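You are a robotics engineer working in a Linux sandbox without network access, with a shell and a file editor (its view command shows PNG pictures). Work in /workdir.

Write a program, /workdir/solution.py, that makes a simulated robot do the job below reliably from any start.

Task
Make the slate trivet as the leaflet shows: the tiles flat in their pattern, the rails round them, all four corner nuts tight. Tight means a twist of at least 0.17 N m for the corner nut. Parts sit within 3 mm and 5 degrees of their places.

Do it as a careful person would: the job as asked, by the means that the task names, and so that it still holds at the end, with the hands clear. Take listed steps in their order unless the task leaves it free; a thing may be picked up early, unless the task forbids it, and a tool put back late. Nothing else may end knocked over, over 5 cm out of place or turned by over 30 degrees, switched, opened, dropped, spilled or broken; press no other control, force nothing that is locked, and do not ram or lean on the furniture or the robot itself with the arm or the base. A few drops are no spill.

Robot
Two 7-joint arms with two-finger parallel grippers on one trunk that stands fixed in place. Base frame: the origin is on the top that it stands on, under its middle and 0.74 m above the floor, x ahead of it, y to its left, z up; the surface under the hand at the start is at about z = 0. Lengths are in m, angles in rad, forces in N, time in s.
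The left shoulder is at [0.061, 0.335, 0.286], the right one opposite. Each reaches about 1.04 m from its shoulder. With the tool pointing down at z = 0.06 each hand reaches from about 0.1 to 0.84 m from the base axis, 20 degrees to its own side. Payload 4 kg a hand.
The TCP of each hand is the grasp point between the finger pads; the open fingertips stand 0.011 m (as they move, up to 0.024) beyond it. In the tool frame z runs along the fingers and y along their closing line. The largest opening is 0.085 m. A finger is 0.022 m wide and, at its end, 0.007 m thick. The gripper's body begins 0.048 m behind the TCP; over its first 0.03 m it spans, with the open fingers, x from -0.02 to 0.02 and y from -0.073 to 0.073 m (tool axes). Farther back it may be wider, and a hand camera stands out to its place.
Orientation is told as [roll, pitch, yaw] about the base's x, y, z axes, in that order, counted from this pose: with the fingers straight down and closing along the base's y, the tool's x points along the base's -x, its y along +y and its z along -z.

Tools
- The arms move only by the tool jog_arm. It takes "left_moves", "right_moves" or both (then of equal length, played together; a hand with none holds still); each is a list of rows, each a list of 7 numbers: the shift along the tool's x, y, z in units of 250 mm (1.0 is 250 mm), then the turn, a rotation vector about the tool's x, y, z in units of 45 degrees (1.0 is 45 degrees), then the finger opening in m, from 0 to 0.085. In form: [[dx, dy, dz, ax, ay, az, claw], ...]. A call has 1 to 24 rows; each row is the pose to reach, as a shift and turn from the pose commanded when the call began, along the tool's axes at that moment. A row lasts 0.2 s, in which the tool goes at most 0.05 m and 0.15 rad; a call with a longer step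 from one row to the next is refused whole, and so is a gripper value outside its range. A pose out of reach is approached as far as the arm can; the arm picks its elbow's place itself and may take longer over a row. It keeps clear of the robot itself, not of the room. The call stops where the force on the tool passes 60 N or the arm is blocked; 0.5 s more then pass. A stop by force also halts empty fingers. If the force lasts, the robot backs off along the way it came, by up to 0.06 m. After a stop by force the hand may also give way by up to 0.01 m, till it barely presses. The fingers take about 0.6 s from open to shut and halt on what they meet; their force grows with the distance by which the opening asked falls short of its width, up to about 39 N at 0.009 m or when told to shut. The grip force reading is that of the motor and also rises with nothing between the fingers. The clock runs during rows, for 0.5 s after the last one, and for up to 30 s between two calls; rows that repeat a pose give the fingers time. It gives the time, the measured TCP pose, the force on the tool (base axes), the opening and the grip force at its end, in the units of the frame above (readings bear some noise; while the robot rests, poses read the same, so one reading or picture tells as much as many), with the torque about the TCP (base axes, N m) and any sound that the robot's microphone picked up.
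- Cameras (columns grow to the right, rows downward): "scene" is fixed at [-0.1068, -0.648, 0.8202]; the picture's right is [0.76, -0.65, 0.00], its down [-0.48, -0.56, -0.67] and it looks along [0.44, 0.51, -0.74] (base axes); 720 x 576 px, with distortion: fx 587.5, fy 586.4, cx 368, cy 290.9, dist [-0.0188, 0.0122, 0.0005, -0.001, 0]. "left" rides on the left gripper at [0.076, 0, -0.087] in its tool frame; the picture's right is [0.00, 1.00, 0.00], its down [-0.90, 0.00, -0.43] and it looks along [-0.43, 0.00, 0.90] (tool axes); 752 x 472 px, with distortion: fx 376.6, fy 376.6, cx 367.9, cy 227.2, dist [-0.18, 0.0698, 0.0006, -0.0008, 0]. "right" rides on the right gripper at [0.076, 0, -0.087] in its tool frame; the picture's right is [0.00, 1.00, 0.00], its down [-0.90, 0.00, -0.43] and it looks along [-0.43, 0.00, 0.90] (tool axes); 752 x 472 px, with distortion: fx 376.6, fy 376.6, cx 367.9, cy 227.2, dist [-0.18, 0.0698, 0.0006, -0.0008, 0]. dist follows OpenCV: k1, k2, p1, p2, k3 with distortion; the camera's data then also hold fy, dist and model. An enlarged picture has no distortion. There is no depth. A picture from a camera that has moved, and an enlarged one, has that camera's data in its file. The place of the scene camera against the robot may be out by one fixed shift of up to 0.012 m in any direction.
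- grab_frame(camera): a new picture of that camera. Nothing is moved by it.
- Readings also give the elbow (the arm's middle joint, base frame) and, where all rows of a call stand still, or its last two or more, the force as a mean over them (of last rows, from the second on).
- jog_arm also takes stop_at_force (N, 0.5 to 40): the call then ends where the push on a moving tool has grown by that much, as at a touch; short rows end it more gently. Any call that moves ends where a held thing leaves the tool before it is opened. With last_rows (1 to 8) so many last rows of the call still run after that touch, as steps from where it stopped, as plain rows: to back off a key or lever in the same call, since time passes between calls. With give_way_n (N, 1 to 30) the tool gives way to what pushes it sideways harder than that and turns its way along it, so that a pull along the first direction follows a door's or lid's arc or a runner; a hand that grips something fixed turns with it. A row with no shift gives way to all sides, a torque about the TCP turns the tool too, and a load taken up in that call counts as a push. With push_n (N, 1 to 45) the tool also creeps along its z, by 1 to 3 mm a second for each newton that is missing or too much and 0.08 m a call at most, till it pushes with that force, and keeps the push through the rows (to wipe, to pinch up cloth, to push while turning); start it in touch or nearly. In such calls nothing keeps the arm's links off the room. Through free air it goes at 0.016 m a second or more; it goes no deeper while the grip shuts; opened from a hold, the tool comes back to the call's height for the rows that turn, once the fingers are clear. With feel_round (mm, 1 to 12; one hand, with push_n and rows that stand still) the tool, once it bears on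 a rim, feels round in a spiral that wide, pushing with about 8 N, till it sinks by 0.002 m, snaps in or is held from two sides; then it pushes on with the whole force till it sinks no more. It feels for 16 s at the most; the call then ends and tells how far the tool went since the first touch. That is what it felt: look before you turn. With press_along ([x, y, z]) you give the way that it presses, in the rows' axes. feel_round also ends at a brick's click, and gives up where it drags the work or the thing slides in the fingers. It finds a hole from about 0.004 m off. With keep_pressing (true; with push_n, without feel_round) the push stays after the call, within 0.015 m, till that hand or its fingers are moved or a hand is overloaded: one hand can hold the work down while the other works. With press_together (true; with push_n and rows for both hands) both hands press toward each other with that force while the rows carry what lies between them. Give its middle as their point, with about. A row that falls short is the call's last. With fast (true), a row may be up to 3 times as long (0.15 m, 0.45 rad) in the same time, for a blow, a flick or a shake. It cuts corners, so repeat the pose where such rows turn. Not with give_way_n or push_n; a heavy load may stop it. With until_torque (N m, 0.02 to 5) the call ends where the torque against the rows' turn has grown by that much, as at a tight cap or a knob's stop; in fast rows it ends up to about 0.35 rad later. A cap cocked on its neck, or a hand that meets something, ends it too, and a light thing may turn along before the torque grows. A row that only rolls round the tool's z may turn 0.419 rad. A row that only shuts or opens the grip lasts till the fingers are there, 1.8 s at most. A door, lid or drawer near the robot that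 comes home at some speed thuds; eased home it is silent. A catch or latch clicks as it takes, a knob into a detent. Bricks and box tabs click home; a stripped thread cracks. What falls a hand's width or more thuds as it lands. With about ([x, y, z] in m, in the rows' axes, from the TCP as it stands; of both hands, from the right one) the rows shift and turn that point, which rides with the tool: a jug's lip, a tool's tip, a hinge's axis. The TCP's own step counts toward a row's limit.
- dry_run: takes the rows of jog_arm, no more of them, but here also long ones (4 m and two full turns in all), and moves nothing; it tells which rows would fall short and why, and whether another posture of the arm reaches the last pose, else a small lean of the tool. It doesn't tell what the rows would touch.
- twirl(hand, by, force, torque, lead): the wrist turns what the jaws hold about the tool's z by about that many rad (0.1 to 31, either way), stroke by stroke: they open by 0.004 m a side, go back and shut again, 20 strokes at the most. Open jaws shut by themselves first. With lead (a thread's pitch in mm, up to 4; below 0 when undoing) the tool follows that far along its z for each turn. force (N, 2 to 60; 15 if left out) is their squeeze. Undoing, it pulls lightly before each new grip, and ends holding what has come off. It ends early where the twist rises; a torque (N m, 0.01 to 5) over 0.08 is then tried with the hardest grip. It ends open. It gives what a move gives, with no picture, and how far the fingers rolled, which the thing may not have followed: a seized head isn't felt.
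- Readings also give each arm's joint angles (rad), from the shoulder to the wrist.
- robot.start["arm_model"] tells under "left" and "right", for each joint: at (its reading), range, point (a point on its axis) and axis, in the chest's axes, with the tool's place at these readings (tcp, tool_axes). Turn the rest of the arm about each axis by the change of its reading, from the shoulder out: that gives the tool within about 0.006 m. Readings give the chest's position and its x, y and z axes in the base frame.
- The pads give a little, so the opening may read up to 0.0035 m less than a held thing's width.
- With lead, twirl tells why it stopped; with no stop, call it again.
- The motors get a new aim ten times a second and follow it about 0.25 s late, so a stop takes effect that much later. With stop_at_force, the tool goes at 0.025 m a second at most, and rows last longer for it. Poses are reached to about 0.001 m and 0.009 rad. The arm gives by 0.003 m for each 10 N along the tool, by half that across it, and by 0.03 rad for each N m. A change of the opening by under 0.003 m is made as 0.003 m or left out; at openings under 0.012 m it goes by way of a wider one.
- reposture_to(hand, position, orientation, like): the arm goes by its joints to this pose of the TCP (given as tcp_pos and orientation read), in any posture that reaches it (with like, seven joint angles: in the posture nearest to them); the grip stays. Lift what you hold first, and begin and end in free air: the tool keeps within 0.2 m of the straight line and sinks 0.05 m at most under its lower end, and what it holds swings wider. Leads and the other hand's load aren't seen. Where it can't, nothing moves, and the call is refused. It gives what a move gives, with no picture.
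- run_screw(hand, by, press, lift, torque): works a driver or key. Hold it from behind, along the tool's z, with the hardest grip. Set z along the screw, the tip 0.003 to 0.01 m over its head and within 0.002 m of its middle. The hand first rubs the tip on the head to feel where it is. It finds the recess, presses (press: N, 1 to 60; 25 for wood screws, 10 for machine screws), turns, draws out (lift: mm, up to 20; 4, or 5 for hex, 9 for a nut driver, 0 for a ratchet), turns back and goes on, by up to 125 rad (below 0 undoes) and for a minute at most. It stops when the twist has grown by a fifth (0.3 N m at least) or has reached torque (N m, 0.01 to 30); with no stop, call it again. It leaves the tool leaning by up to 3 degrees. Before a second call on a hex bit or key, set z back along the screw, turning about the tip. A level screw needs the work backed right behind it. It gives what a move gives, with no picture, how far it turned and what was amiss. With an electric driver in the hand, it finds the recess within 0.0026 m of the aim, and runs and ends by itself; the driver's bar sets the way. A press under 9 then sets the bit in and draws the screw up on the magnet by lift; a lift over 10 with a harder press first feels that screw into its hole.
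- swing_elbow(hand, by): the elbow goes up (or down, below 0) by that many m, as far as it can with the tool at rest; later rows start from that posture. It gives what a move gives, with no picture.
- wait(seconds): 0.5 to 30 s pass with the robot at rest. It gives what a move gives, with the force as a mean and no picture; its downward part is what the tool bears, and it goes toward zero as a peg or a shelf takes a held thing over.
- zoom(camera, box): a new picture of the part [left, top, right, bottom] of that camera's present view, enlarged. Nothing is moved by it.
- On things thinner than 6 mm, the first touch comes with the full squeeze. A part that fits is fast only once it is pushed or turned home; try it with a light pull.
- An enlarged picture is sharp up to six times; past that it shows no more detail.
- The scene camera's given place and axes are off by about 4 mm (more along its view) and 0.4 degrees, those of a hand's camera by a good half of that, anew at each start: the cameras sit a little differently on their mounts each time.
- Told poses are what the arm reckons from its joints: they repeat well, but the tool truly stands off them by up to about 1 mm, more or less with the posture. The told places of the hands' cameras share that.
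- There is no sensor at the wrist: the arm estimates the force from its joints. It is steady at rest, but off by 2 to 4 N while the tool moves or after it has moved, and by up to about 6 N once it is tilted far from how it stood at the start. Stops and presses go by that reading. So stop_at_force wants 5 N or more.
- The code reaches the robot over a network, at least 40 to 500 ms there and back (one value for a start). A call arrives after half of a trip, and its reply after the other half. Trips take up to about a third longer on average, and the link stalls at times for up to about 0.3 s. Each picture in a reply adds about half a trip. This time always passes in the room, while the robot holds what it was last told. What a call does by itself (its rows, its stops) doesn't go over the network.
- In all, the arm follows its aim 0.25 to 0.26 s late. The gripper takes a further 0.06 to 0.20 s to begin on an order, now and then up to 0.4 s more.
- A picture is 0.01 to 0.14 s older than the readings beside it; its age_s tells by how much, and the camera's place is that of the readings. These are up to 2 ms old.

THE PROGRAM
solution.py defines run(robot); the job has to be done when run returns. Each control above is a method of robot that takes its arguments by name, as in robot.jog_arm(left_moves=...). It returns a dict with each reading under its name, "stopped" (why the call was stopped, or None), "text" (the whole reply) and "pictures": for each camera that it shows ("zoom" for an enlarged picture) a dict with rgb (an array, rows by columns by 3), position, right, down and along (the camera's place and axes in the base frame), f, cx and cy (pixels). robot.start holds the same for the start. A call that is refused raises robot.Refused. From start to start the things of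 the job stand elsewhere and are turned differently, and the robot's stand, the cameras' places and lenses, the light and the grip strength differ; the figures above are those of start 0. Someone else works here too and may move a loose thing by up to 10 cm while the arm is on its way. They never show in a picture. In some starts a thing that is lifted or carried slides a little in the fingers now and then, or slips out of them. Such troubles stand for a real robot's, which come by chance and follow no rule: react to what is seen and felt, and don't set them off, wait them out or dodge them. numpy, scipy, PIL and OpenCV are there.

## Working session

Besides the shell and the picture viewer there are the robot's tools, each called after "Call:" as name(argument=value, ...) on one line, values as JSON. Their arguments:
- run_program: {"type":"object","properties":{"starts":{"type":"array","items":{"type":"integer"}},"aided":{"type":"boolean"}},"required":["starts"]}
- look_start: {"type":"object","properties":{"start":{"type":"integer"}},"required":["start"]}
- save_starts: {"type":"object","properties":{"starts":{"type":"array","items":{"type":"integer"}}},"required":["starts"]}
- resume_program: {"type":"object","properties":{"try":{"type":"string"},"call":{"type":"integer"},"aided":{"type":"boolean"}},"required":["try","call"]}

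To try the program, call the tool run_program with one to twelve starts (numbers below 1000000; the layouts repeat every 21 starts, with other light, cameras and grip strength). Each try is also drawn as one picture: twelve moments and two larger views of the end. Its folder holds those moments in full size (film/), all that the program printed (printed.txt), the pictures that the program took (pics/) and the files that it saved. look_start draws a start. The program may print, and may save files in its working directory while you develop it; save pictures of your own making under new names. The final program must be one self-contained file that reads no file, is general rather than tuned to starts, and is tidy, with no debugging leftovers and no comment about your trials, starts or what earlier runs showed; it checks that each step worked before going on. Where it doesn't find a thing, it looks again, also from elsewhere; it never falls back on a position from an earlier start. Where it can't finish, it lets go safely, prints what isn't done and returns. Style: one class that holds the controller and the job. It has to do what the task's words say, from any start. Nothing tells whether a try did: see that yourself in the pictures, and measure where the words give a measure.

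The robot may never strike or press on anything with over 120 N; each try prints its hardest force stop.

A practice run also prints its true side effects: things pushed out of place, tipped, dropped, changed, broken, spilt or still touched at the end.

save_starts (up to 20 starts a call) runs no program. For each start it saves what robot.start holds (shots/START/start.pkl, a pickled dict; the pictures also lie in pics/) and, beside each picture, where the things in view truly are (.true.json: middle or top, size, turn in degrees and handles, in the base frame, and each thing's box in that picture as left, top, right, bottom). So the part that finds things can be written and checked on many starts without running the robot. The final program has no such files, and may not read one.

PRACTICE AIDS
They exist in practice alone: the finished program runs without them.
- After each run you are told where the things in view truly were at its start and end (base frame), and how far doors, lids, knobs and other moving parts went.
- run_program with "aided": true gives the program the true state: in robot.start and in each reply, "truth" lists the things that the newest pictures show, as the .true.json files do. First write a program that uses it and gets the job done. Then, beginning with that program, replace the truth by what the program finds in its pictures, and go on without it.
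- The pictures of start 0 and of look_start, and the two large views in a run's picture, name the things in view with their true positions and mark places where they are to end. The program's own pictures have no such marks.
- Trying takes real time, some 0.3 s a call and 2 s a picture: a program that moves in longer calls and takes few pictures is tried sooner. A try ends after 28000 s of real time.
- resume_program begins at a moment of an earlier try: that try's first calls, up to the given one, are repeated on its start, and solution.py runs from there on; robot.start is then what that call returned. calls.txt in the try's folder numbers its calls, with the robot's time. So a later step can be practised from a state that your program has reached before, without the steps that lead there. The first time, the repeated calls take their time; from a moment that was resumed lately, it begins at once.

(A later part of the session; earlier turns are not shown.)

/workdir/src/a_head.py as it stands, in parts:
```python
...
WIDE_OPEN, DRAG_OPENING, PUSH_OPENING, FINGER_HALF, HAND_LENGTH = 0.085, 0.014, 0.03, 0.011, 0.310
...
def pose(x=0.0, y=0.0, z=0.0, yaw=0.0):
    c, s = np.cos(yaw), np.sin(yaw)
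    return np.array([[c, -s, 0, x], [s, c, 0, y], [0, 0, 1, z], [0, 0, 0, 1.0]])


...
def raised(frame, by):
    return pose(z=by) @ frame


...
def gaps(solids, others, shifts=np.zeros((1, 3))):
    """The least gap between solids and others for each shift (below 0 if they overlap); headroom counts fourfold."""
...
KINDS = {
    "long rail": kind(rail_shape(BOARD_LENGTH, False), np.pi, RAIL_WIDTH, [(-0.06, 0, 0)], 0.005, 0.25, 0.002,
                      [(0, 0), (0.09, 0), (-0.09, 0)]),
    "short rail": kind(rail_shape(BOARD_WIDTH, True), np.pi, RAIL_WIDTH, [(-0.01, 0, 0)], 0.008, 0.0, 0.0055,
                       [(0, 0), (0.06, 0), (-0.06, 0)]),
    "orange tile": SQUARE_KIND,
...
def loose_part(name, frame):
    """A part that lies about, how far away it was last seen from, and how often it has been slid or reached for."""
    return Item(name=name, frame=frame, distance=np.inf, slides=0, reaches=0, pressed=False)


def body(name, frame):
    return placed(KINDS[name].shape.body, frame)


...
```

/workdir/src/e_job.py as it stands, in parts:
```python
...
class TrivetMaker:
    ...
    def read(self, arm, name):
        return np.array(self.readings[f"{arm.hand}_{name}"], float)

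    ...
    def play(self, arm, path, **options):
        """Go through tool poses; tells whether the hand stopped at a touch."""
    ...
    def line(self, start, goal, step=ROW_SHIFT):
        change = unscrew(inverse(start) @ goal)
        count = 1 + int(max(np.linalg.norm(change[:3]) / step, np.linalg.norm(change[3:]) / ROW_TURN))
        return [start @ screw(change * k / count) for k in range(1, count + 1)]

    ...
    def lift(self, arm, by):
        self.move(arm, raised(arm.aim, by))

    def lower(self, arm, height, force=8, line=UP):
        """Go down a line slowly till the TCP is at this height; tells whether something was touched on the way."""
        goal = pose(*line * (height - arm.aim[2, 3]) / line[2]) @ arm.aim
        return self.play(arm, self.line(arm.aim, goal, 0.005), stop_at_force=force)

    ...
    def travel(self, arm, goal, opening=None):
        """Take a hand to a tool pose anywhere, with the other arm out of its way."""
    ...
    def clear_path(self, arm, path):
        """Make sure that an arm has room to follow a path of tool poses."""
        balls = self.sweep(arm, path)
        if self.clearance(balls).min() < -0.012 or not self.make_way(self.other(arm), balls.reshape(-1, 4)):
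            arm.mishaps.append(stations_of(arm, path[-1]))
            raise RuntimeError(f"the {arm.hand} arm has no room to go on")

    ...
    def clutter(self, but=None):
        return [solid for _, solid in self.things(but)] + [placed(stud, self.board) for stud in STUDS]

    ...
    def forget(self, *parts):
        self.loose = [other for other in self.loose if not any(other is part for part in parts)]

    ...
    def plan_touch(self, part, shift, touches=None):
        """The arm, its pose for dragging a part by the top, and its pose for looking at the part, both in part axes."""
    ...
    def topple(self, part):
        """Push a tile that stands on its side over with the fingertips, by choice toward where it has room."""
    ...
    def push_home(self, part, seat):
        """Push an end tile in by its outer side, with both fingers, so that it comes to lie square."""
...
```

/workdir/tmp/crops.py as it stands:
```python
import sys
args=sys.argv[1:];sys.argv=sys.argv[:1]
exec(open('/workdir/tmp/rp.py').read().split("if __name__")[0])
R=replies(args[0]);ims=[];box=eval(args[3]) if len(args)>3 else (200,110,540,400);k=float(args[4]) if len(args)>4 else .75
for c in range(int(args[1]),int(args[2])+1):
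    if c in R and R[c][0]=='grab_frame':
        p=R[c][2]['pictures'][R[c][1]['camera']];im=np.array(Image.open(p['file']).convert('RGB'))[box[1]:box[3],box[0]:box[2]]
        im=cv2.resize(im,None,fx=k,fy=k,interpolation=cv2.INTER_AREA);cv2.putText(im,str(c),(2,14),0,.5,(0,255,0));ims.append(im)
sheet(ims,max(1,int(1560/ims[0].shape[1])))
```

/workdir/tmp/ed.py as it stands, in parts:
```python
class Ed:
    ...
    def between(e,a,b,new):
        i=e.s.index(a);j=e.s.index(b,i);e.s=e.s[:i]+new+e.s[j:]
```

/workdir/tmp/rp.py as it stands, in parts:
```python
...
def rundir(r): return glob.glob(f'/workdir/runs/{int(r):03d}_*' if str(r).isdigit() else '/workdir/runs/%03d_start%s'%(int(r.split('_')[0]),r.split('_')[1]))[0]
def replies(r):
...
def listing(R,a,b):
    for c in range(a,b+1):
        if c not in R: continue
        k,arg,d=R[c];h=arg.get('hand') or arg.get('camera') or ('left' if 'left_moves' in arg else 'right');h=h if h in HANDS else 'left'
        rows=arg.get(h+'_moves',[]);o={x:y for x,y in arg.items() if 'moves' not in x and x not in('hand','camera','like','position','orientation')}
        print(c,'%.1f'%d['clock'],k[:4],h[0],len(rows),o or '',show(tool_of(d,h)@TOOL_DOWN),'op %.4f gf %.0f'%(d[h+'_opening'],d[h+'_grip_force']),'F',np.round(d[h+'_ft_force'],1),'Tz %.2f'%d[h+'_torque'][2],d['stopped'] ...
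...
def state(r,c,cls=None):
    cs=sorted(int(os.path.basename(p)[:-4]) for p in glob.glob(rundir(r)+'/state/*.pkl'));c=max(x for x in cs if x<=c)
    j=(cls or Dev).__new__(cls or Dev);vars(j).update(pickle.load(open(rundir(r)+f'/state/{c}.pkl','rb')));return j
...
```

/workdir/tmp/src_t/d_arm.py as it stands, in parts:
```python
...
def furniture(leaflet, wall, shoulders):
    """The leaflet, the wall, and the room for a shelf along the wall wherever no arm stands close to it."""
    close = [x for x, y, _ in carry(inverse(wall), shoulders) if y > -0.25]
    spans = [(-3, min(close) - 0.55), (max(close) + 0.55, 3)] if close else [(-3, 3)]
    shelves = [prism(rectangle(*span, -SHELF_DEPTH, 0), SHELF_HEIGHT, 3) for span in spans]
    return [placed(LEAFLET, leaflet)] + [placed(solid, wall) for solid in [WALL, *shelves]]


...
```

```bash
cd /workdir && export OMP_NUM_THREADS=1 OPENBLAS_NUM_THREADS=1 && cat > tmp/t4.py <<'E'
exec(open('/workdir/tmp/rp.py').read())
class Stand(Dev): pass
__main__.Stand=Stand
for c in (85,87,93,95):
    j=state('37_14',c)
    print(c,[(p.name,p.frame[:3,3].round(4)) for p in j.loose if np.linalg.norm(p.frame[:2,3]-(0.267,0.35))<0.12])
R=replies('37_14');listing(R,84,96)
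E
python tmp/t4.py; python tmp/crops.py 37_14 86 96
```

```text
85 [('nut', array([0.2958, 0.2624, 0.    ]))]
87 [('nut', array([0.2958, 0.2624, 0.    ])), ('black tile', array([0.2437, 0.3401, 0.    ])), ('grey tile on side 0', array([0.2651, 0.3533, 0.012 ]))]
93 [('nut', array([0.2958, 0.2624, 0.    ])), ('black tile', array([0.2437, 0.3401, 0.    ]))]
95 [('nut', array([0.2958, 0.2624, 0.    ])), ('black tile', array([0.2437, 0.3401, 0.    ])), ('grey tile on side 0', array([0.2697, 0.3484, 0.012 ]))]
84 182.7 jog_ l 1  [265.6 367.1 45.7 | 0.00 -38.50 -110.18] op 0.0852 gf 0 F [ 2.2  1.7 -0.3] Tz -0.28  
85 184.0 jog_ l 3  [265.2 367.8 136.0 | 0.00 -38.39 -110.24] op 0.0852 gf 0 F [ 1.8  3.7 -2. ] Tz -0.12  
86 187.4 jog_ l 9  [344.7 424.0 199.5 | -0.23 0.00 -161.57] op 0.0852 gf 0 F [-0.3  1.4  0.4] Tz 0.07  
87 187.4 grab l 0  [344.7 424.0 199.5 | -0.23 0.00 -161.57] op 0.0852 gf 0 F [-0.3  1.4  0.4] Tz 0.07  ['110_left.png']
88 193.3 jog_ l 4  [235.6 333.4 146.9 | 0.23 -22.57 -146.91] op 0.0139 gf 0 F [ 0.5  1.  -1.8] Tz -0.03  
89 193.3 grab l 0  [235.6 333.4 146.9 | 0.23 -22.57 -146.91] op 0.0139 gf 0 F [ 0.5  1.  -1.8] Tz -0.03  ['113_left.png']
90 195.3 jog_ l 3  [255.9 319.0 136.4 | -0.17 -23.03 -161.98] op 0.0139 gf 0 F [0.  1.7 0.3] Tz -0.03  
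91 197.5 jog_ l 8 {'stop_at_force': 8} [255.9 319.4 98.7 | -0.17 -22.98 -161.80] op 0.0137 gf 0 F [1.1 1.3 0.2] Tz -0.16  
92 200.3 jog_ l 11 {'stop_at_force': 8} [273.1 366.6 99.3 | -0.23 -22.92 -161.80] op 0.0139 gf 0 F [ 0.8  0.5 -1.3] Tz -0.23  
93 201.2 jog_ l 2  [273.2 366.7 139.5 | -0.23 -22.80 -161.80] op 0.0139 gf 0 F [ 0.9 -0.4 -2.4] Tz -0.36  
94 202.9 jog_ l 4  [360.4 329.8 200.2 | 0.23 -0.23 -179.91] op 0.0852 gf 0 F [ 0.5  0.4 -1.7] Tz -0.10  
95 202.9 grab l 0  [360.4 329.8 200.2 | 0.23 -0.23 -179.91] op 0.0852 gf 0 F [ 0.5  0.4 -1.7] Tz -0.10  ['119_left.png']
96 208.6 jog_ l 4  [235.3 357.4 147.1 | 0.29 -22.98 165.13] op 0.0139 gf 0 F [ 0.2  0.5 -0.4] Tz -0.03  
```

```bash
cd /workdir && python - <<'E'
exec(open('tmp/ed.py').read())
with Ed('src/e_job.py') as e:
    e.between('    def topple(self, part):','    def push_home(self, part, seat):','''    def topple(self, part):
        """Push a tile that stands on its side over with the fingertips, by choice toward where it has room."""
        model, shifts = KINDS[part.name].shape, np.outer((0.05, -0.05), part.frame[:3, 0])
        room = gaps([body(part.name, raised(part.frame, 0.002))], self.clutter(part) + self.furniture[:2], 0.8 * shifts)
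        way = np.argmax(room.clip(-0.01, 0.01) + self.dice.normal(size=2) * 0.002 * self.setbacks)
        level = raised(part.frame, self.dice.uniform(0.5, 0.6) * model.body.top - model.top)
        arm, touch, _ = self.plan_touch(loose_part(part.name, level), shifts[way], [((-0.036, 0.036)[way], 0)])
        self.travel(arm, raised(level @ touch, 0.04), DRAG_OPENING)
        if self.lower(arm, (level @ touch)[2, 3]):
            self.lift(arm, 0.004)
        path = self.line(arm.aim, pose(*shifts[way]) @ arm.aim, 0.005)
        self.clear_path(arm, path)
        self.forget(part)
        self.lost, self.setbacks = part, self.setbacks + 1
        self.play(arm, path, stop_at_force=8)
        self.lift(arm, 0.05)

''')
E
cat tmp/ed.py; sed -n '/def topple/,/def push_home/p' src/e_job.py; echo /workdir/runs/036_start51/state/266.pkl > tmp/resume.txt; ./build.sh tmp/devrun.py
```

```text
class Ed:
    def __init__(e,f): e.f='/workdir/'+f;e.s=open(e.f).read()
    def __enter__(e): return e
    def __exit__(e,t,*a):
        if t is None: open(e.f,'w').write(e.s)
    def rep(e,a,b,n=1):
        assert e.s.count(a)>=1 and (n==0 or e.s.count(a)==n),(a,e.s.count(a))
        e.s=e.s.replace(a,b)
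    def between(e,a,b,new):
        i=e.s.index(a);j=e.s.index(b,i);e.s=e.s[:i]+new+e.s[j:]
    def topple(self, part):
        """Push a tile that stands on its side over with the fingertips, by choice toward where it has room."""
        model, shifts = KINDS[part.name].shape, np.outer((0.05, -0.05), part.frame[:3, 0])
        room = gaps([body(part.name, raised(part.frame, 0.002))], self.clutter(part) + self.furniture[:2], 0.8 * shifts)
        way = np.argmax(room.clip(-0.01, 0.01) + self.dice.normal(size=2) * 0.002 * self.setbacks)
        level = raised(part.frame, self.dice.uniform(0.5, 0.6) * model.body.top - model.top)
        arm, touch, _ = self.plan_touch(loose_part(part.name, level), shifts[way], [((-0.036, 0.036)[way], 0)])
        self.travel(arm, raised(level @ touch, 0.04), DRAG_OPENING)
        if self.lower(arm, (level @ touch)[2, 3]):
            self.lift(arm, 0.004)
        path = self.line(arm.aim, pose(*shifts[way]) @ arm.aim, 0.005)
        self.clear_path(arm, path)
        self.forget(part)
        self.lost, self.setbacks = part, self.setbacks + 1
        self.play(arm, path, stop_at_force=8)
        self.lift(arm, 0.05)

    def push_home(self, part, seat):
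2385 solution.py
```

Call:
resume_program(try="runs/036_start51", call=266, aided=false)

```text
start 51: the program ran to its end; ended at 1775 s after 501 calls; force stops 0; side effects: none; picture: runs/038_start51/film.png
truly, at the start (base frame, m): trivet board middle [0.455, 0.008, 0.025], turned -91.0 degrees; long rail middle [0.19, -0.02, 0.008], turned -86.0 degrees; short rail middle [0.452, 0.22, 0.008], turned 17.0 degrees; long rail middle [0.267, 0.021, 0.008], turned -85.0 degrees; short rail middle [0.406, -0.201, 0.008], turned -5.0 degrees; orange square tile middle [0.409, 0.315, 0.006], turned -112.0 degrees; orange square tile middle [0.094, -0.161, 0.006], turned -153.0 degrees; green square tile middle [0.254, -0.224, 0.006], turned -4.0 degrees; green square tile middle [0.272, 0.498, 0.006], turned -64.0 degrees; beige corner tile middle [0.605, 0.366, 0.006], turned 109.0 degrees; beige corner tile middle [0.185, -0.416, 0.006], turned 108.0 degrees; beige corner tile middle [0.426, -0.344, 0.006], turned 169.0 degrees; beige corner tile middle [0.459, 0.411, 0.006], turned 143.0 degrees; black end tile middle [0.396, -0.47, 0.006], turned 36.0 degrees; grey end tile middle [0.268, 0.223, 0.006], turned 31.0 degrees; grey end tile middle [0.271, 0.331, 0.006], turned -132.0 degrees
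truly, at the end (base frame, m): trivet board middle [0.454, 0.008, 0.025], turned -91.0 degrees; long rail middle [0.538, 0.007, 0.028], turned -91.0 degrees; short rail middle [0.456, 0.133, 0.028], turned -1.0 degrees; long rail middle [0.37, 0.01, 0.028], turned -91.0 degrees; short rail middle [0.452, -0.116, 0.028], turned -1.0 degrees; orange square tile middle [0.488, 0.008, 0.026], turned -136.0 degrees; orange square tile middle [0.419, 0.009, 0.026], turned 134.0 degrees; green square tile middle [0.454, -0.027, 0.026], turned -46.0 degrees; green square tile middle [0.455, 0.043, 0.026], turned -46.0 degrees; beige corner tile middle [0.416, -0.028, 0.026], turned -2.0 degrees; beige corner tile middle [0.418, 0.047, 0.026], turned -91.0 degrees; beige corner tile middle [0.493, 0.045, 0.026], turned 179.0 degrees; beige corner tile middle [0.491, -0.03, 0.026], turned 89.0 degrees; black end tile middle [0.486, -0.083, 0.026], turned 89.0 degrees; grey end tile middle [0.491, 0.097, 0.026], turned 89.0 degrees; grey end tile middle [0.418, -0.081, 0.026], turned -91.0 degrees
  424.9 s  [295] beige tile laid, 0.9 mm and 0.1 degrees off
  458.7 s  [322] black tile laid, 0.4 mm and 0.1 degrees off
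  463.2 s  [324] the black tile isn't where it was
  591.5 s  [375] black tile laid, 1.1 mm and 0.1 degrees off
  630.5 s  [399] grey tile laid, 0.8 mm and 0.1 degrees off
  646.7 s  [406] the fingers did not close on the grey tile as they should
  715.5 s  [440] grey tile laid, 0.6 mm and 0.1 degrees off
  739.3 s  [459] short rail laid, 1.7 mm and 0.1 degrees off
  741.8 s  [461] the black tile needs a closer look
  744.7 s  [463] black tile laid, 1.5 mm and 0.0 degrees off
  747.5 s  [465] the black tile needs a closer look
  747.5 s  [465] the black tile needs a closer look
  758.8 s  [475] black tile laid, 1.2 mm and 0.1 degrees off
  766.4 s  [481] black tile laid, 0.8 mm and 0.2 degrees off
  796.8 s  [505] short rail laid, 0.4 mm and 0.0 degrees off
  818.4 s  [524] nut laid, 0.4 mm and 0.0 degrees off
 1022.4 s  [564] nut tight
 1048.8 s  [583] nut laid, 0.7 mm and 0.0 degrees off
 1254.5 s  [622] nut tight
 1312.5 s  [650] nut laid, 0.4 mm and 0.0 degrees off
 1519.3 s  [691] nut tight
 1567.2 s  [724] nut laid, 1.0 mm and 0.0 degrees off
 1770.9 s  [764] nut tight
 1775.3 s  [767] the trivet is finished
```

```bash
cd /workdir && head -20 runs/038_start51/printed.txt
```

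```text
  424.9 s  [295] beige tile laid, 0.9 mm and 0.1 degrees off
  458.7 s  [322] black tile laid, 0.4 mm and 0.1 degrees off
  463.2 s  [324] the black tile isn't where it was
  591.5 s  [375] black tile laid, 1.1 mm and 0.1 degrees off
  630.5 s  [399] grey tile laid, 0.8 mm and 0.1 degrees off
  646.7 s  [406] the fingers did not close on the grey tile as they should
  715.5 s  [440] grey tile laid, 0.6 mm and 0.1 degrees off
  739.3 s  [459] short rail laid, 1.7 mm and 0.1 degrees off
  741.8 s  [461] the black tile needs a closer look
  744.7 s  [463] black tile laid, 1.5 mm and 0.0 degrees off
  747.5 s  [465] the black tile needs a closer look
  747.5 s  [465] the black tile needs a closer look
  758.8 s  [475] black tile laid, 1.2 mm and 0.1 degrees off
  766.4 s  [481] black tile laid, 0.8 mm and 0.2 degrees off
  796.8 s  [505] short rail laid, 0.4 mm and 0.0 degrees off
  818.4 s  [524] nut laid, 0.4 mm and 0.0 degrees off
 1022.4 s  [564] nut tight
 1048.8 s  [583] nut laid, 0.7 mm and 0.0 degrees off
 1254.5 s  [622] nut tight
 1312.5 s  [650] nut laid, 0.4 mm and 0.0 degrees off
```

View /workdir/runs/038_start51/film.png

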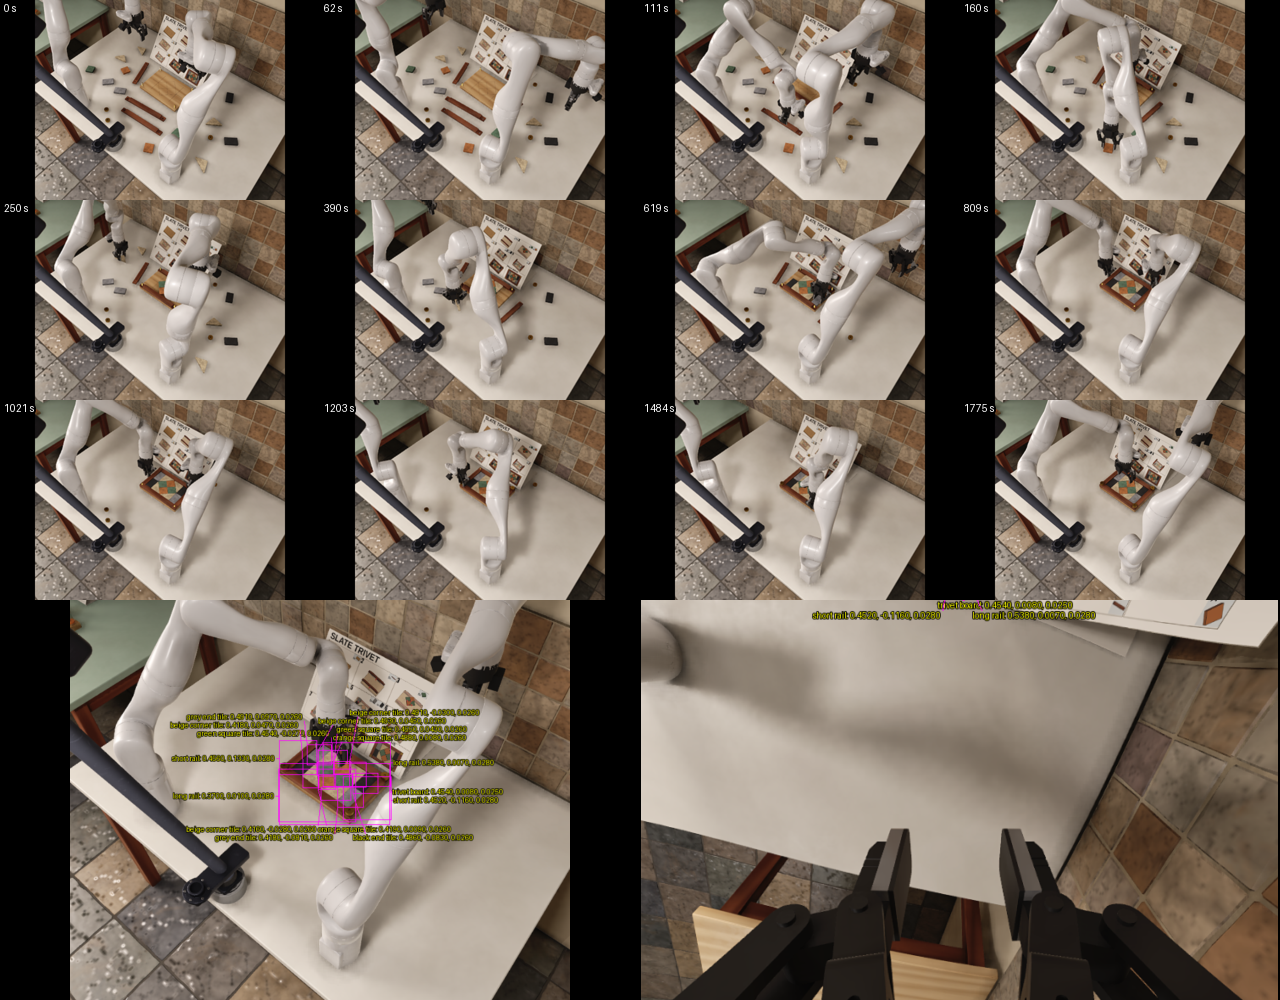

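```bash
cd /workdir && export OMP_NUM_THREADS=1 OPENBLAS_NUM_THREADS=1 && python tmp/rp.py 38_51 267 280; python tmp/rp.py 38_51 322 356; python tmp/rp.py 38_51 399 416
```

```text
267 383.4 jog_ r 5  [380.1 128.7 199.0 | 0.40 -0.11 -124.79] op 0.0851 gf 0 F [ 1.1 -2.7 -0.9] Tz -0.07  
268 383.4 grab r 0  [380.1 128.7 199.0 | 0.40 -0.11 -124.79] op 0.0851 gf 0 F [ 1.1 -2.7 -0.9] Tz -0.07  ['306_right.png']
269 389.6 jog_ r 6  [234.0 50.4 91.4 | 0.00 0.40 -140.03] op 0.0141 gf 0 F [ 1.8 -0.5 -2.2] Tz -0.09  
270 389.6 grab r 0  [234.0 50.4 91.4 | 0.00 0.40 -140.03] op 0.0141 gf 0 F [ 1.8 -0.5 -2.2] Tz -0.09  ['309_right.png']
271 392.1 jog_ r 3  [290.1 53.7 90.5 | 0.17 -0.11 -154.99] op 0.0141 gf 0 F [ 0.9 -0.3 -1.9] Tz 0.02  
272 394.5 jog_ r 9 {'stop_at_force': 8} [290.1 54.0 50.1 | 0.17 -0.11 -154.99] op 0.0141 gf 0 F [ 0.4 -0.8  1.2] Tz -0.11  
273 397.3 jog_ r 11 {'stop_at_force': 8} [247.9 80.2 50.1 | 0.17 -0.11 -154.99] op 0.0141 gf 0 F [ 2.1 -2.  -1.1] Tz -0.21  
274 398.5 jog_ r 2  [248.0 79.8 100.3 | 0.11 -0.11 -154.99] op 0.0141 gf 0 F [ 0.9  1.  -1.1] Tz -0.21  
275 400.6 jog_ r 6  [380.8 128.2 200.0 | -0.23 -0.11 166.22] op 0.0851 gf 0 F [ 0.  -1.2 -1.2] Tz -0.12  
276 400.6 grab r 0  [380.8 128.2 200.0 | -0.23 -0.11 166.22] op 0.0851 gf 0 F [ 0.  -1.2 -1.2] Tz -0.12  ['315_right.png']
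277 404.5 jog_ r 10  [235.3 87.4 94.0 | 0.00 0.23 -121.98] op 0.0751 gf 0 F [1.5 0.8 1.5] Tz -0.23  
278 404.5 grab r 0  [235.3 87.4 94.0 | 0.00 0.23 -121.98] op 0.0751 gf 0 F [1.5 0.8 1.5] Tz -0.23  ['317_right.png']
279 405.9 jog_ r 2  [234.9 88.6 45.1 | -0.11 0.11 -122.10] op 0.0611 gf 0 F [ 1.3 -0.9  0.5] Tz -0.10  
280 407.5 jog_ r 5 {'stop_at_force': 8} [235.0 88.4 23.9 | -0.11 0.11 -122.10] op 0.0611 gf 0 F [-0.4  0.4 -0.3] Tz -0.10  
322 458.7 grab r 0  [490.7 -50.0 94.5 | -0.06 0.17 88.41] op 0.0141 gf 0 F [ 0.1 -0.4 -1.8] Tz -0.19  ['364_right.png']
323 463.2 jog_ l 13  [511.5 706.9 95.6 | 0.11 0.11 -97.52] op 0.0707 gf 0 F [-0.8  0.2 -1.1] Tz -0.15  
324 463.2 grab l 0  [511.5 706.9 95.6 | 0.11 0.11 -97.52] op 0.0707 gf 0 F [-0.8  0.2 -1.1] Tz -0.15  ['366_left.png']
325 464.7 wait r 0 {'seconds': 0.5} [490.7 -50.0 94.6 | -0.06 0.17 88.41] op 0.0141 gf 0 F [ 0.2 -0.5 -1.8] Tz -0.20  
326 468.7 jog_ l 12  [403.7 586.7 197.7 | 0.23 -0.29 -11.57] op 0.0851 gf 0 F [-0.7  1.1 -0.9] Tz -0.15  
327 468.7 grab l 0  [403.7 586.7 197.7 | 0.23 -0.29 -11.57] op 0.0851 gf 0 F [-0.7  1.1 -0.9] Tz -0.15  ['369_left.png']
328 477.8 jog_ l 21  [592.2 506.8 200.1 | 0.00 0.00 -161.57] op 0.0851 gf 0 F [1.  1.6 0.3] Tz -0.15  
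329 477.8 grab l 0  [592.2 506.8 200.1 | 0.00 0.00 -161.57] op 0.0851 gf 0 F [1.  1.6 0.3] Tz -0.15  ['371_left.png']
330 485.5 jog_ l 16  [404.6 586.8 200.5 | -0.29 -0.11 84.91] op 0.0851 gf 0 F [ 0.4  0.9 -1.6] Tz -0.24  
331 485.5 grab l 0  [404.6 586.8 200.5 | -0.29 -0.11 84.91] op 0.0851 gf 0 F [ 0.4  0.9 -1.6] Tz -0.24  ['374_left.png']
332 491.1 jog_ l 6  [592.1 505.4 199.9 | 0.29 0.17 66.52] op 0.0851 gf 0 F [0.2 1.5 0.1] Tz -0.04  
333 491.1 grab l 0  [592.1 505.4 199.9 | 0.29 0.17 66.52] op 0.0851 gf 0 F [0.2 1.5 0.1] Tz -0.04  ['376_left.png']
334 498.7 jog_ r 18  [300.9 -509.0 279.9 | -0.23 -0.11 74.94] op 0.0847 gf 0 F [ 2.  -0.1 -2. ] Tz -0.21  
335 498.7 grab r 0  [300.9 -509.0 279.9 | -0.23 -0.11 74.94] op 0.0847 gf 0 F [ 2.  -0.1 -2. ] Tz -0.21  ['378_right.png']
336 507.7 repo r 0  [355.8 -383.2 246.8 | 0.17 0.11 69.61] op 0.0847 gf 0 F [ 0.5 -1.8 -1.9] Tz -0.18  
337 510.8 jog_ r 9  [231.0 -85.7 280.5 | 0.23 0.00 103.48] op 0.0847 gf 0 F [ 0.8 -1.3 -3.3] Tz -0.14  
338 510.8 grab r 0  [231.0 -85.7 280.5 | 0.23 0.00 103.48] op 0.0847 gf 0 F [ 0.8 -1.3 -3.3] Tz -0.14  ['381_right.png']
339 520.1 jog_ l 4  [468.6 464.6 280.4 | 0.11 0.00 66.52] op 0.0851 gf 0 F [-1.3  0.5 -0.3] Tz -0.19  
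340 520.1 grab l 0  [468.6 464.6 280.4 | 0.11 0.00 66.52] op 0.0851 gf 0 F [-1.3  0.5 -0.3] Tz -0.19  ['384_left.png']
341 529.2 repo r 0  [262.1 -107.9 339.9 | -0.23 0.00 124.62] op 0.0847 gf 0 F [ 2.  -0.9 -3.1] Tz -0.28  
342 531.3 jog_ r 6  [353.6 -280.5 339.7 | -0.11 0.00 86.63] op 0.0847 gf 0 F [-0.3  1.4 -0.3] Tz -0.17  
343 535.5 jog_ l 18  [145.7 42.5 279.5 | 0.23 0.29 175.44] op 0.0851 gf 0 F [-0.3  0.4 -0.2] Tz -0.09  
344 535.5 grab l 0  [145.7 42.5 279.5 | 0.23 0.29 175.44] op 0.0851 gf 0 F [-0.3  0.4 -0.2] Tz -0.09  ['388_left.png']
345 545.1 jog_ r 10  [404.7 -585.9 280.3 | -0.11 0.11 74.89] op 0.0847 gf 0 F [ 1.5  0.1 -2.6] Tz -0.11  
346 545.1 grab r 0  [404.7 -585.9 280.3 | -0.11 0.11 74.89] op 0.0847 gf 0 F [ 1.5  0.1 -2.6] Tz -0.11  ['390_right.png']
347 555.2 repo r 0  [513.5 -447.3 212.6 | 0.11 0.11 76.20] op 0.0847 gf 0 F [-0.3 -1.7 -2.5] Tz -0.02  
348 556.9 jog_ r 5  [489.1 -330.5 280.7 | -0.11 0.00 111.61] op 0.0847 gf 0 F [ 1.6 -2.  -0.5] Tz -0.22  
349 556.9 grab r 0  [489.1 -330.5 280.7 | -0.11 0.00 111.61] op 0.0847 gf 0 F [ 1.6 -2.  -0.5] Tz -0.22  ['394_right.png']
350 561.2 jog_ r 13  [643.9 -317.2 94.6 | 0.11 -0.23 -156.42] op 0.0707 gf 0 F [-0.4 -1.7 -0.1] Tz -0.05  
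351 561.2 grab r 0  [643.9 -317.2 94.6 | 0.11 -0.23 -156.42] op 0.0707 gf 0 F [-0.4 -1.7 -0.1] Tz -0.05  ['396_right.png']
352 562.7 jog_ r 2  [641.9 -317.0 46.6 | -0.11 0.17 -156.99] op 0.0573 gf 0 F [ 0.9 -0.4  0.1] Tz -0.17  
353 562.7 grab r 0  [641.9 -317.0 46.6 | -0.11 0.17 -156.99] op 0.0573 gf 0 F [ 0.9 -0.4  0.1] Tz -0.17  ['398_right.png']
354 564.4 jog_ r 5 {'stop_at_force': 8} [642.2 -316.8 24.0 | -0.11 0.17 -156.99] op 0.0570 gf 0 F [ 0.5 -1.4  0.8] Tz -0.06  
355 566.1 jog_ r 1  [642.1 -316.9 24.1 | -0.11 0.17 -156.99] op 0.0407 gf 33 F [-0.2 -1.7  1. ] Tz -0.09  
356 571.2 jog_ r 21  [423.3 119.0 87.9 | 0.34 0.23 178.99] op 0.0407 gf 34 F [-1.4 -1.9 -2.8] Tz -0.15  
399 630.5 grab l 0  [418.2 -46.0 103.4 | -0.40 0.00 88.87] op 0.0300 gf 0 F [-1.7  0.2 -1.8] Tz -0.16  ['446_left.png']
400 637.1 jog_ r 24  [41.5 -608.7 193.9 | 15.07 12.09 -3.09] op 0.0703 gf 0 F [-1.5 -1.3 -2.1] Tz -0.41  
401 640.9 jog_ r 12  [-88.0 -442.2 87.2 | 0.23 28.76 -91.90] op 0.0703 gf 0 F [ 0.7 -0.4 -1. ] Tz -0.26  
402 640.9 grab r 0  [-88.0 -442.2 87.2 | 0.23 28.76 -91.90] op 0.0703 gf 0 F [ 0.7 -0.4 -1. ] Tz -0.26  ['449_right.png']
403 642.3 jog_ r 2  [-90.2 -415.9 49.2 | 0.06 28.88 -90.07] op 0.0562 gf 0 F [ 0.3 -1.4 -3.3] Tz -0.13  
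404 643.9 jog_ r 5 {'stop_at_force': 8} [-89.8 -416.2 27.1 | 0.06 28.82 -90.07] op 0.0562 gf 0 F [ 1.5 -0.9 -0.1] Tz -0.02  
405 645.3 jog_ r 1  [-89.7 -416.2 27.2 | 0.06 28.82 -90.07] op 0.0000 gf 27 F [ 1.5 -0.9  0. ] Tz -0.02  
406 646.7 jog_ r 1  [-89.7 -416.2 27.1 | 0.06 28.82 -90.07] op 0.0570 gf 0 F [ 1.5 -0.9 -0.1] Tz -0.03  
407 647.9 wait r 0 {'seconds': 0.5} [-89.7 -416.2 27.1 | 0.06 28.82 -90.07] op 0.0570 gf 0 F [ 1.4 -0.9  0. ] Tz -0.03  
408 648.8 jog_ r 2  [-89.9 -416.2 83.6 | 0.00 28.48 -90.13] op 0.0570 gf 0 F [-0.5 -1.  -2.7] Tz -0.19  
409 649.9 jog_ r 2  [-89.5 -416.3 140.2 | 0.00 28.48 -90.13] op 0.0570 gf 0 F [-1.8 -1.  -5.1] Tz -0.46  
410 653.0 repo r 0  [87.8 -709.8 159.9 | 0.00 0.17 -31.63] op 0.0570 gf 0 F [-1.2  0.2 -0.9] Tz -0.11  
411 656.9 jog_ r 15  [298.6 -507.7 200.2 | -0.40 0.06 75.00] op 0.0847 gf 0 F [-1.7 -1.5 -1.7] Tz -0.16  
412 656.9 grab r 0  [298.6 -507.7 200.2 | -0.40 0.06 75.00] op 0.0847 gf 0 F [-1.7 -1.5 -1.7] Tz -0.16  ['460_right.png']
413 662.2 jog_ r 10  [301.2 -509.5 200.6 | -0.17 0.00 143.81] op 0.0847 gf 0 F [-2.4 -1.5 -0.3] Tz -0.18  
414 662.2 grab r 0  [301.2 -509.5 200.6 | -0.17 0.00 143.81] op 0.0847 gf 0 F [-2.4 -1.5 -0.3] Tz -0.18  ['462_right.png']
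415 669.2 jog_ r 10  [105.1 -748.8 179.5 | -0.11 0.00 146.91] op 0.0847 gf 0 F [ 0.  -0.7 -3.1] Tz -0.13  
416 671.8 jog_ l 10  [254.6 -321.3 200.5 | -0.11 -0.17 106.28] op 0.0851 gf 0 F [-1.   0.8  0.3] Tz -0.07  
```

```bash
cd /workdir && cat tmp/mm.sh && (timeout 560 bash tmp/mm.sh 2>&1 | tail -30)
```

```text
cd /workdir
python tmp/mock.py 0 1 2 3 4 5 6 7 8 9 > tmp/m0.txt 2>&1 &
python tmp/mock.py 10 11 12 13 14 15 16 17 18 19 > tmp/m1.txt 2>&1; wait; cat tmp/m0.txt tmp/m1.txt | cut -c1-170 | grep -v "is finished"
  954.8 s  costly pick nut [0.2158 0.1961] 39 right [ 1.28  0.55  0.03  0.08 -0.    0.  ] relay False
 1192.4 s  relay nut
== start 11.0: clock 1421 cpu 26 calls 436 pics 97 repost 4 drags 14 minroom (-0.008, 6, -0.008)
  960.4 s  relay nut
 1193.4 s  relay nut
== start 12.0: clock 1423 cpu 36 calls 435 pics 97 repost 8 drags 14 minroom (0.013, 97, 0.013)
  326.5 s  relay beige tile
  463.2 s  pre-drag grey tile [0.065 0.228] by [ 0.12  -0.112  0.   ]
== start 13.0: clock 1438 cpu 23 calls 443 pics 99 repost 6 drags 14 minroom (0.012, 466, 0.012)
  141.7 s  relay orange tile
== start 14.0: clock 1366 cpu 20 calls 419 pics 94 repost 3 drags 13 minroom (0.011, 85, 0.011)
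  213.7 s  pre-drag green tile [ 0.147 -0.324] by [-0.016  0.096  0.   ]
  334.7 s  relay beige tile
  376.8 s  the right hand has no clear way
  385.6 s  pre-drag beige tile [ 0.7366 -0.2656] by [ 0.024 -0.008  0.   ]
  508.6 s  pre-drag grey tile [ 0.85  -0.106] by [-0.12  -0.032  0.   ]
 1259.5 s  relay nut
== start 15.0: clock 1503 cpu 44 calls 466 pics 104 repost 6 drags 17 minroom (-0.002, 303, -0.002)
  226.4 s  costly pick green tile [0.02  0.117] 36 right [ 1.66  0.45  0.02  0.09 -0.    0.  ] relay False
  990.8 s  relay nut
 1235.4 s  relay nut
== start 16.0: clock 1469 cpu 38 calls 450 pics 104 repost 12 drags 14 minroom (0.013, 0, 0.013)
  321.7 s  relay beige tile
== start 17.0: clock 1397 cpu 20 calls 426 pics 97 repost 5 drags 13 minroom (0.012, 130, 0.012)
  284.9 s  costly pick beige tile [0.1246 0.1403] 37 right [ 1.44  0.47  0.02 -1.7  -0.    0.  ] relay False
  429.0 s  pre-drag grey tile [ 0.067 -0.163] by [0.12  0.104 0.   ]
  518.3 s  relay short rail
== start 18.0: clock 1430 cpu 22 calls 437 pics 105 repost 4 drags 14 minroom (-0.012, 0, -0.012)
  407.8 s  relay grey tile
== start 19.0: clock 1382 cpu 19 calls 421 pics 96 repost 4 drags 13 minroom (0.011, 408, 0.011)
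```

```bash
cd /workdir && export OMP_NUM_THREADS=1 OPENBLAS_NUM_THREADS=1 && cat > tmp/t4.py <<'E'
exec(open('/workdir/tmp/rp.py').read())
import re
prev=None
for run in ('36_51','38_51'):
  cs=sorted(int(os.path.basename(p)[:-4]) for p in glob.glob(rundir(run)+'/state/*.pkl'))
  for c in cs:
    if run=='36_51' and c>266 or c>450: break
    j=state(run,c)
    cur=sorted((p.name,tuple(p.frame[:3,3].round(2))) for p in j.loose if p.name[:4] in('blac','grey'))
    if cur!=prev: print(run,c,cur)
    prev=cur
E
python tmp/t4.py | sed 's/np.float64//g'; grep -n "" runs/036_start51/printed.txt | sed -n 1,22p; python - <<'E'
from PIL import Image
ims=[Image.open(f'/workdir/runs/038_start51/pics/{n}') for n in ('366_left.png','449_right.png')]
o=Image.new('RGB',(752*2,472));[o.paste(i,(752*k,0)) for k,i in enumerate(ims)];o.save('/workdir/tmp/a.png')
E
```

```text
36_51 29 [('black tile', ((0.4), (-0.47), (0.0))), ('black tile', ((0.51), (0.71), (0.0))), ('grey tile', ((0.27), (0.22), (0.0))), ('grey tile', ((0.27), (0.33), (0.0)))]
38_51 300 [('black tile', ((0.51), (0.71), (0.0))), ('grey tile', ((0.27), (0.22), (0.0))), ('grey tile', ((0.27), (0.33), (0.0)))]
38_51 309 [('black tile', ((0.49), (-0.1), (0.02))), ('black tile', ((0.51), (0.71), (0.0))), ('grey tile', ((0.27), (0.22), (0.0))), ('grey tile', ((0.27), (0.33), (0.0)))]
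38_51 315 [('black tile', ((0.49), (-0.08), (0.02))), ('black tile', ((0.51), (0.71), (0.0))), ('grey tile', ((0.27), (0.22), (0.0))), ('grey tile', ((0.27), (0.33), (0.0)))]
38_51 322 [('black tile', ((0.51), (0.71), (0.0))), ('grey tile', ((0.27), (0.22), (0.0))), ('grey tile', ((0.27), (0.33), (0.0)))]
38_51 325 [('grey tile', ((0.27), (0.22), (0.0))), ('grey tile', ((0.27), (0.33), (0.0)))]
38_51 355 [('grey tile', ((-0.09), (-0.4), (0.0))), ('grey tile', ((0.27), (0.33), (0.0)))]
38_51 370 [('black tile', ((0.42), (0.12), (0.02))), ('grey tile', ((-0.09), (-0.4), (0.0))), ('grey tile', ((0.27), (0.33), (0.0)))]
38_51 375 [('grey tile', ((-0.09), (-0.4), (0.0))), ('grey tile', ((0.27), (0.33), (0.0)))]
38_51 382 [('grey tile', ((-0.09), (-0.4), (0.0)))]
38_51 394 [('grey tile', ((-0.09), (-0.4), (0.0))), ('grey tile', ((0.42), (-0.1), (0.02)))]
38_51 399 [('grey tile', ((-0.09), (-0.4), (0.0)))]
38_51 410 []
38_51 435 [('grey tile', ((0.49), (0.12), (0.02)))]
38_51 440 []
1:  108.9 s  [53] long rail laid, 1.2 mm and 0.1 degrees off
2:  132.3 s  [73] long rail laid, 2.0 mm and 0.2 degrees off
3:  150.4 s  [90] orange tile laid, 0.5 mm and 0.5 degrees off
4:  183.5 s  [116] orange tile laid, 1.3 mm and 0.2 degrees off
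5:  211.7 s  [142] green tile laid, 0.3 mm and 0.0 degrees off
6:  241.4 s  [166] green tile laid, 0.1 mm and 0.0 degrees off
7:  271.0 s  [191] beige tile laid, 0.7 mm and 0.3 degrees off
8:  303.8 s  [214] beige tile laid, 1.1 mm and 0.4 degrees off
9:  337.3 s  [241] beige tile laid, 0.9 mm and 0.1 degrees off
10:  351.7 s  [248] the beige tile slipped out of the right hand
11:  372.6 s  [260] there is no room to set the beige tile down
12:  376.1 s  [262] the beige tile slipped out of the right hand
13:  433.9 s  [288] the beige tile isn't where it was
14:  531.0 s  [324] no beige tile can be found
15:  574.5 s  [340] the beige tile isn't where it was
16:  585.2 s  [346] the beige tile isn't where it was
17:  593.8 s  [351] the beige tile isn't where it was
18:  602.3 s  [356] the beige tile isn't where it was
19:  610.9 s  [361] the beige tile isn't where it was
20:  618.1 s  [366] the beige tile isn't where it was
21:  634.8 s  [373] the beige tile isn't where it was
22:  649.0 s  [380] the beige tile isn't where it was
```

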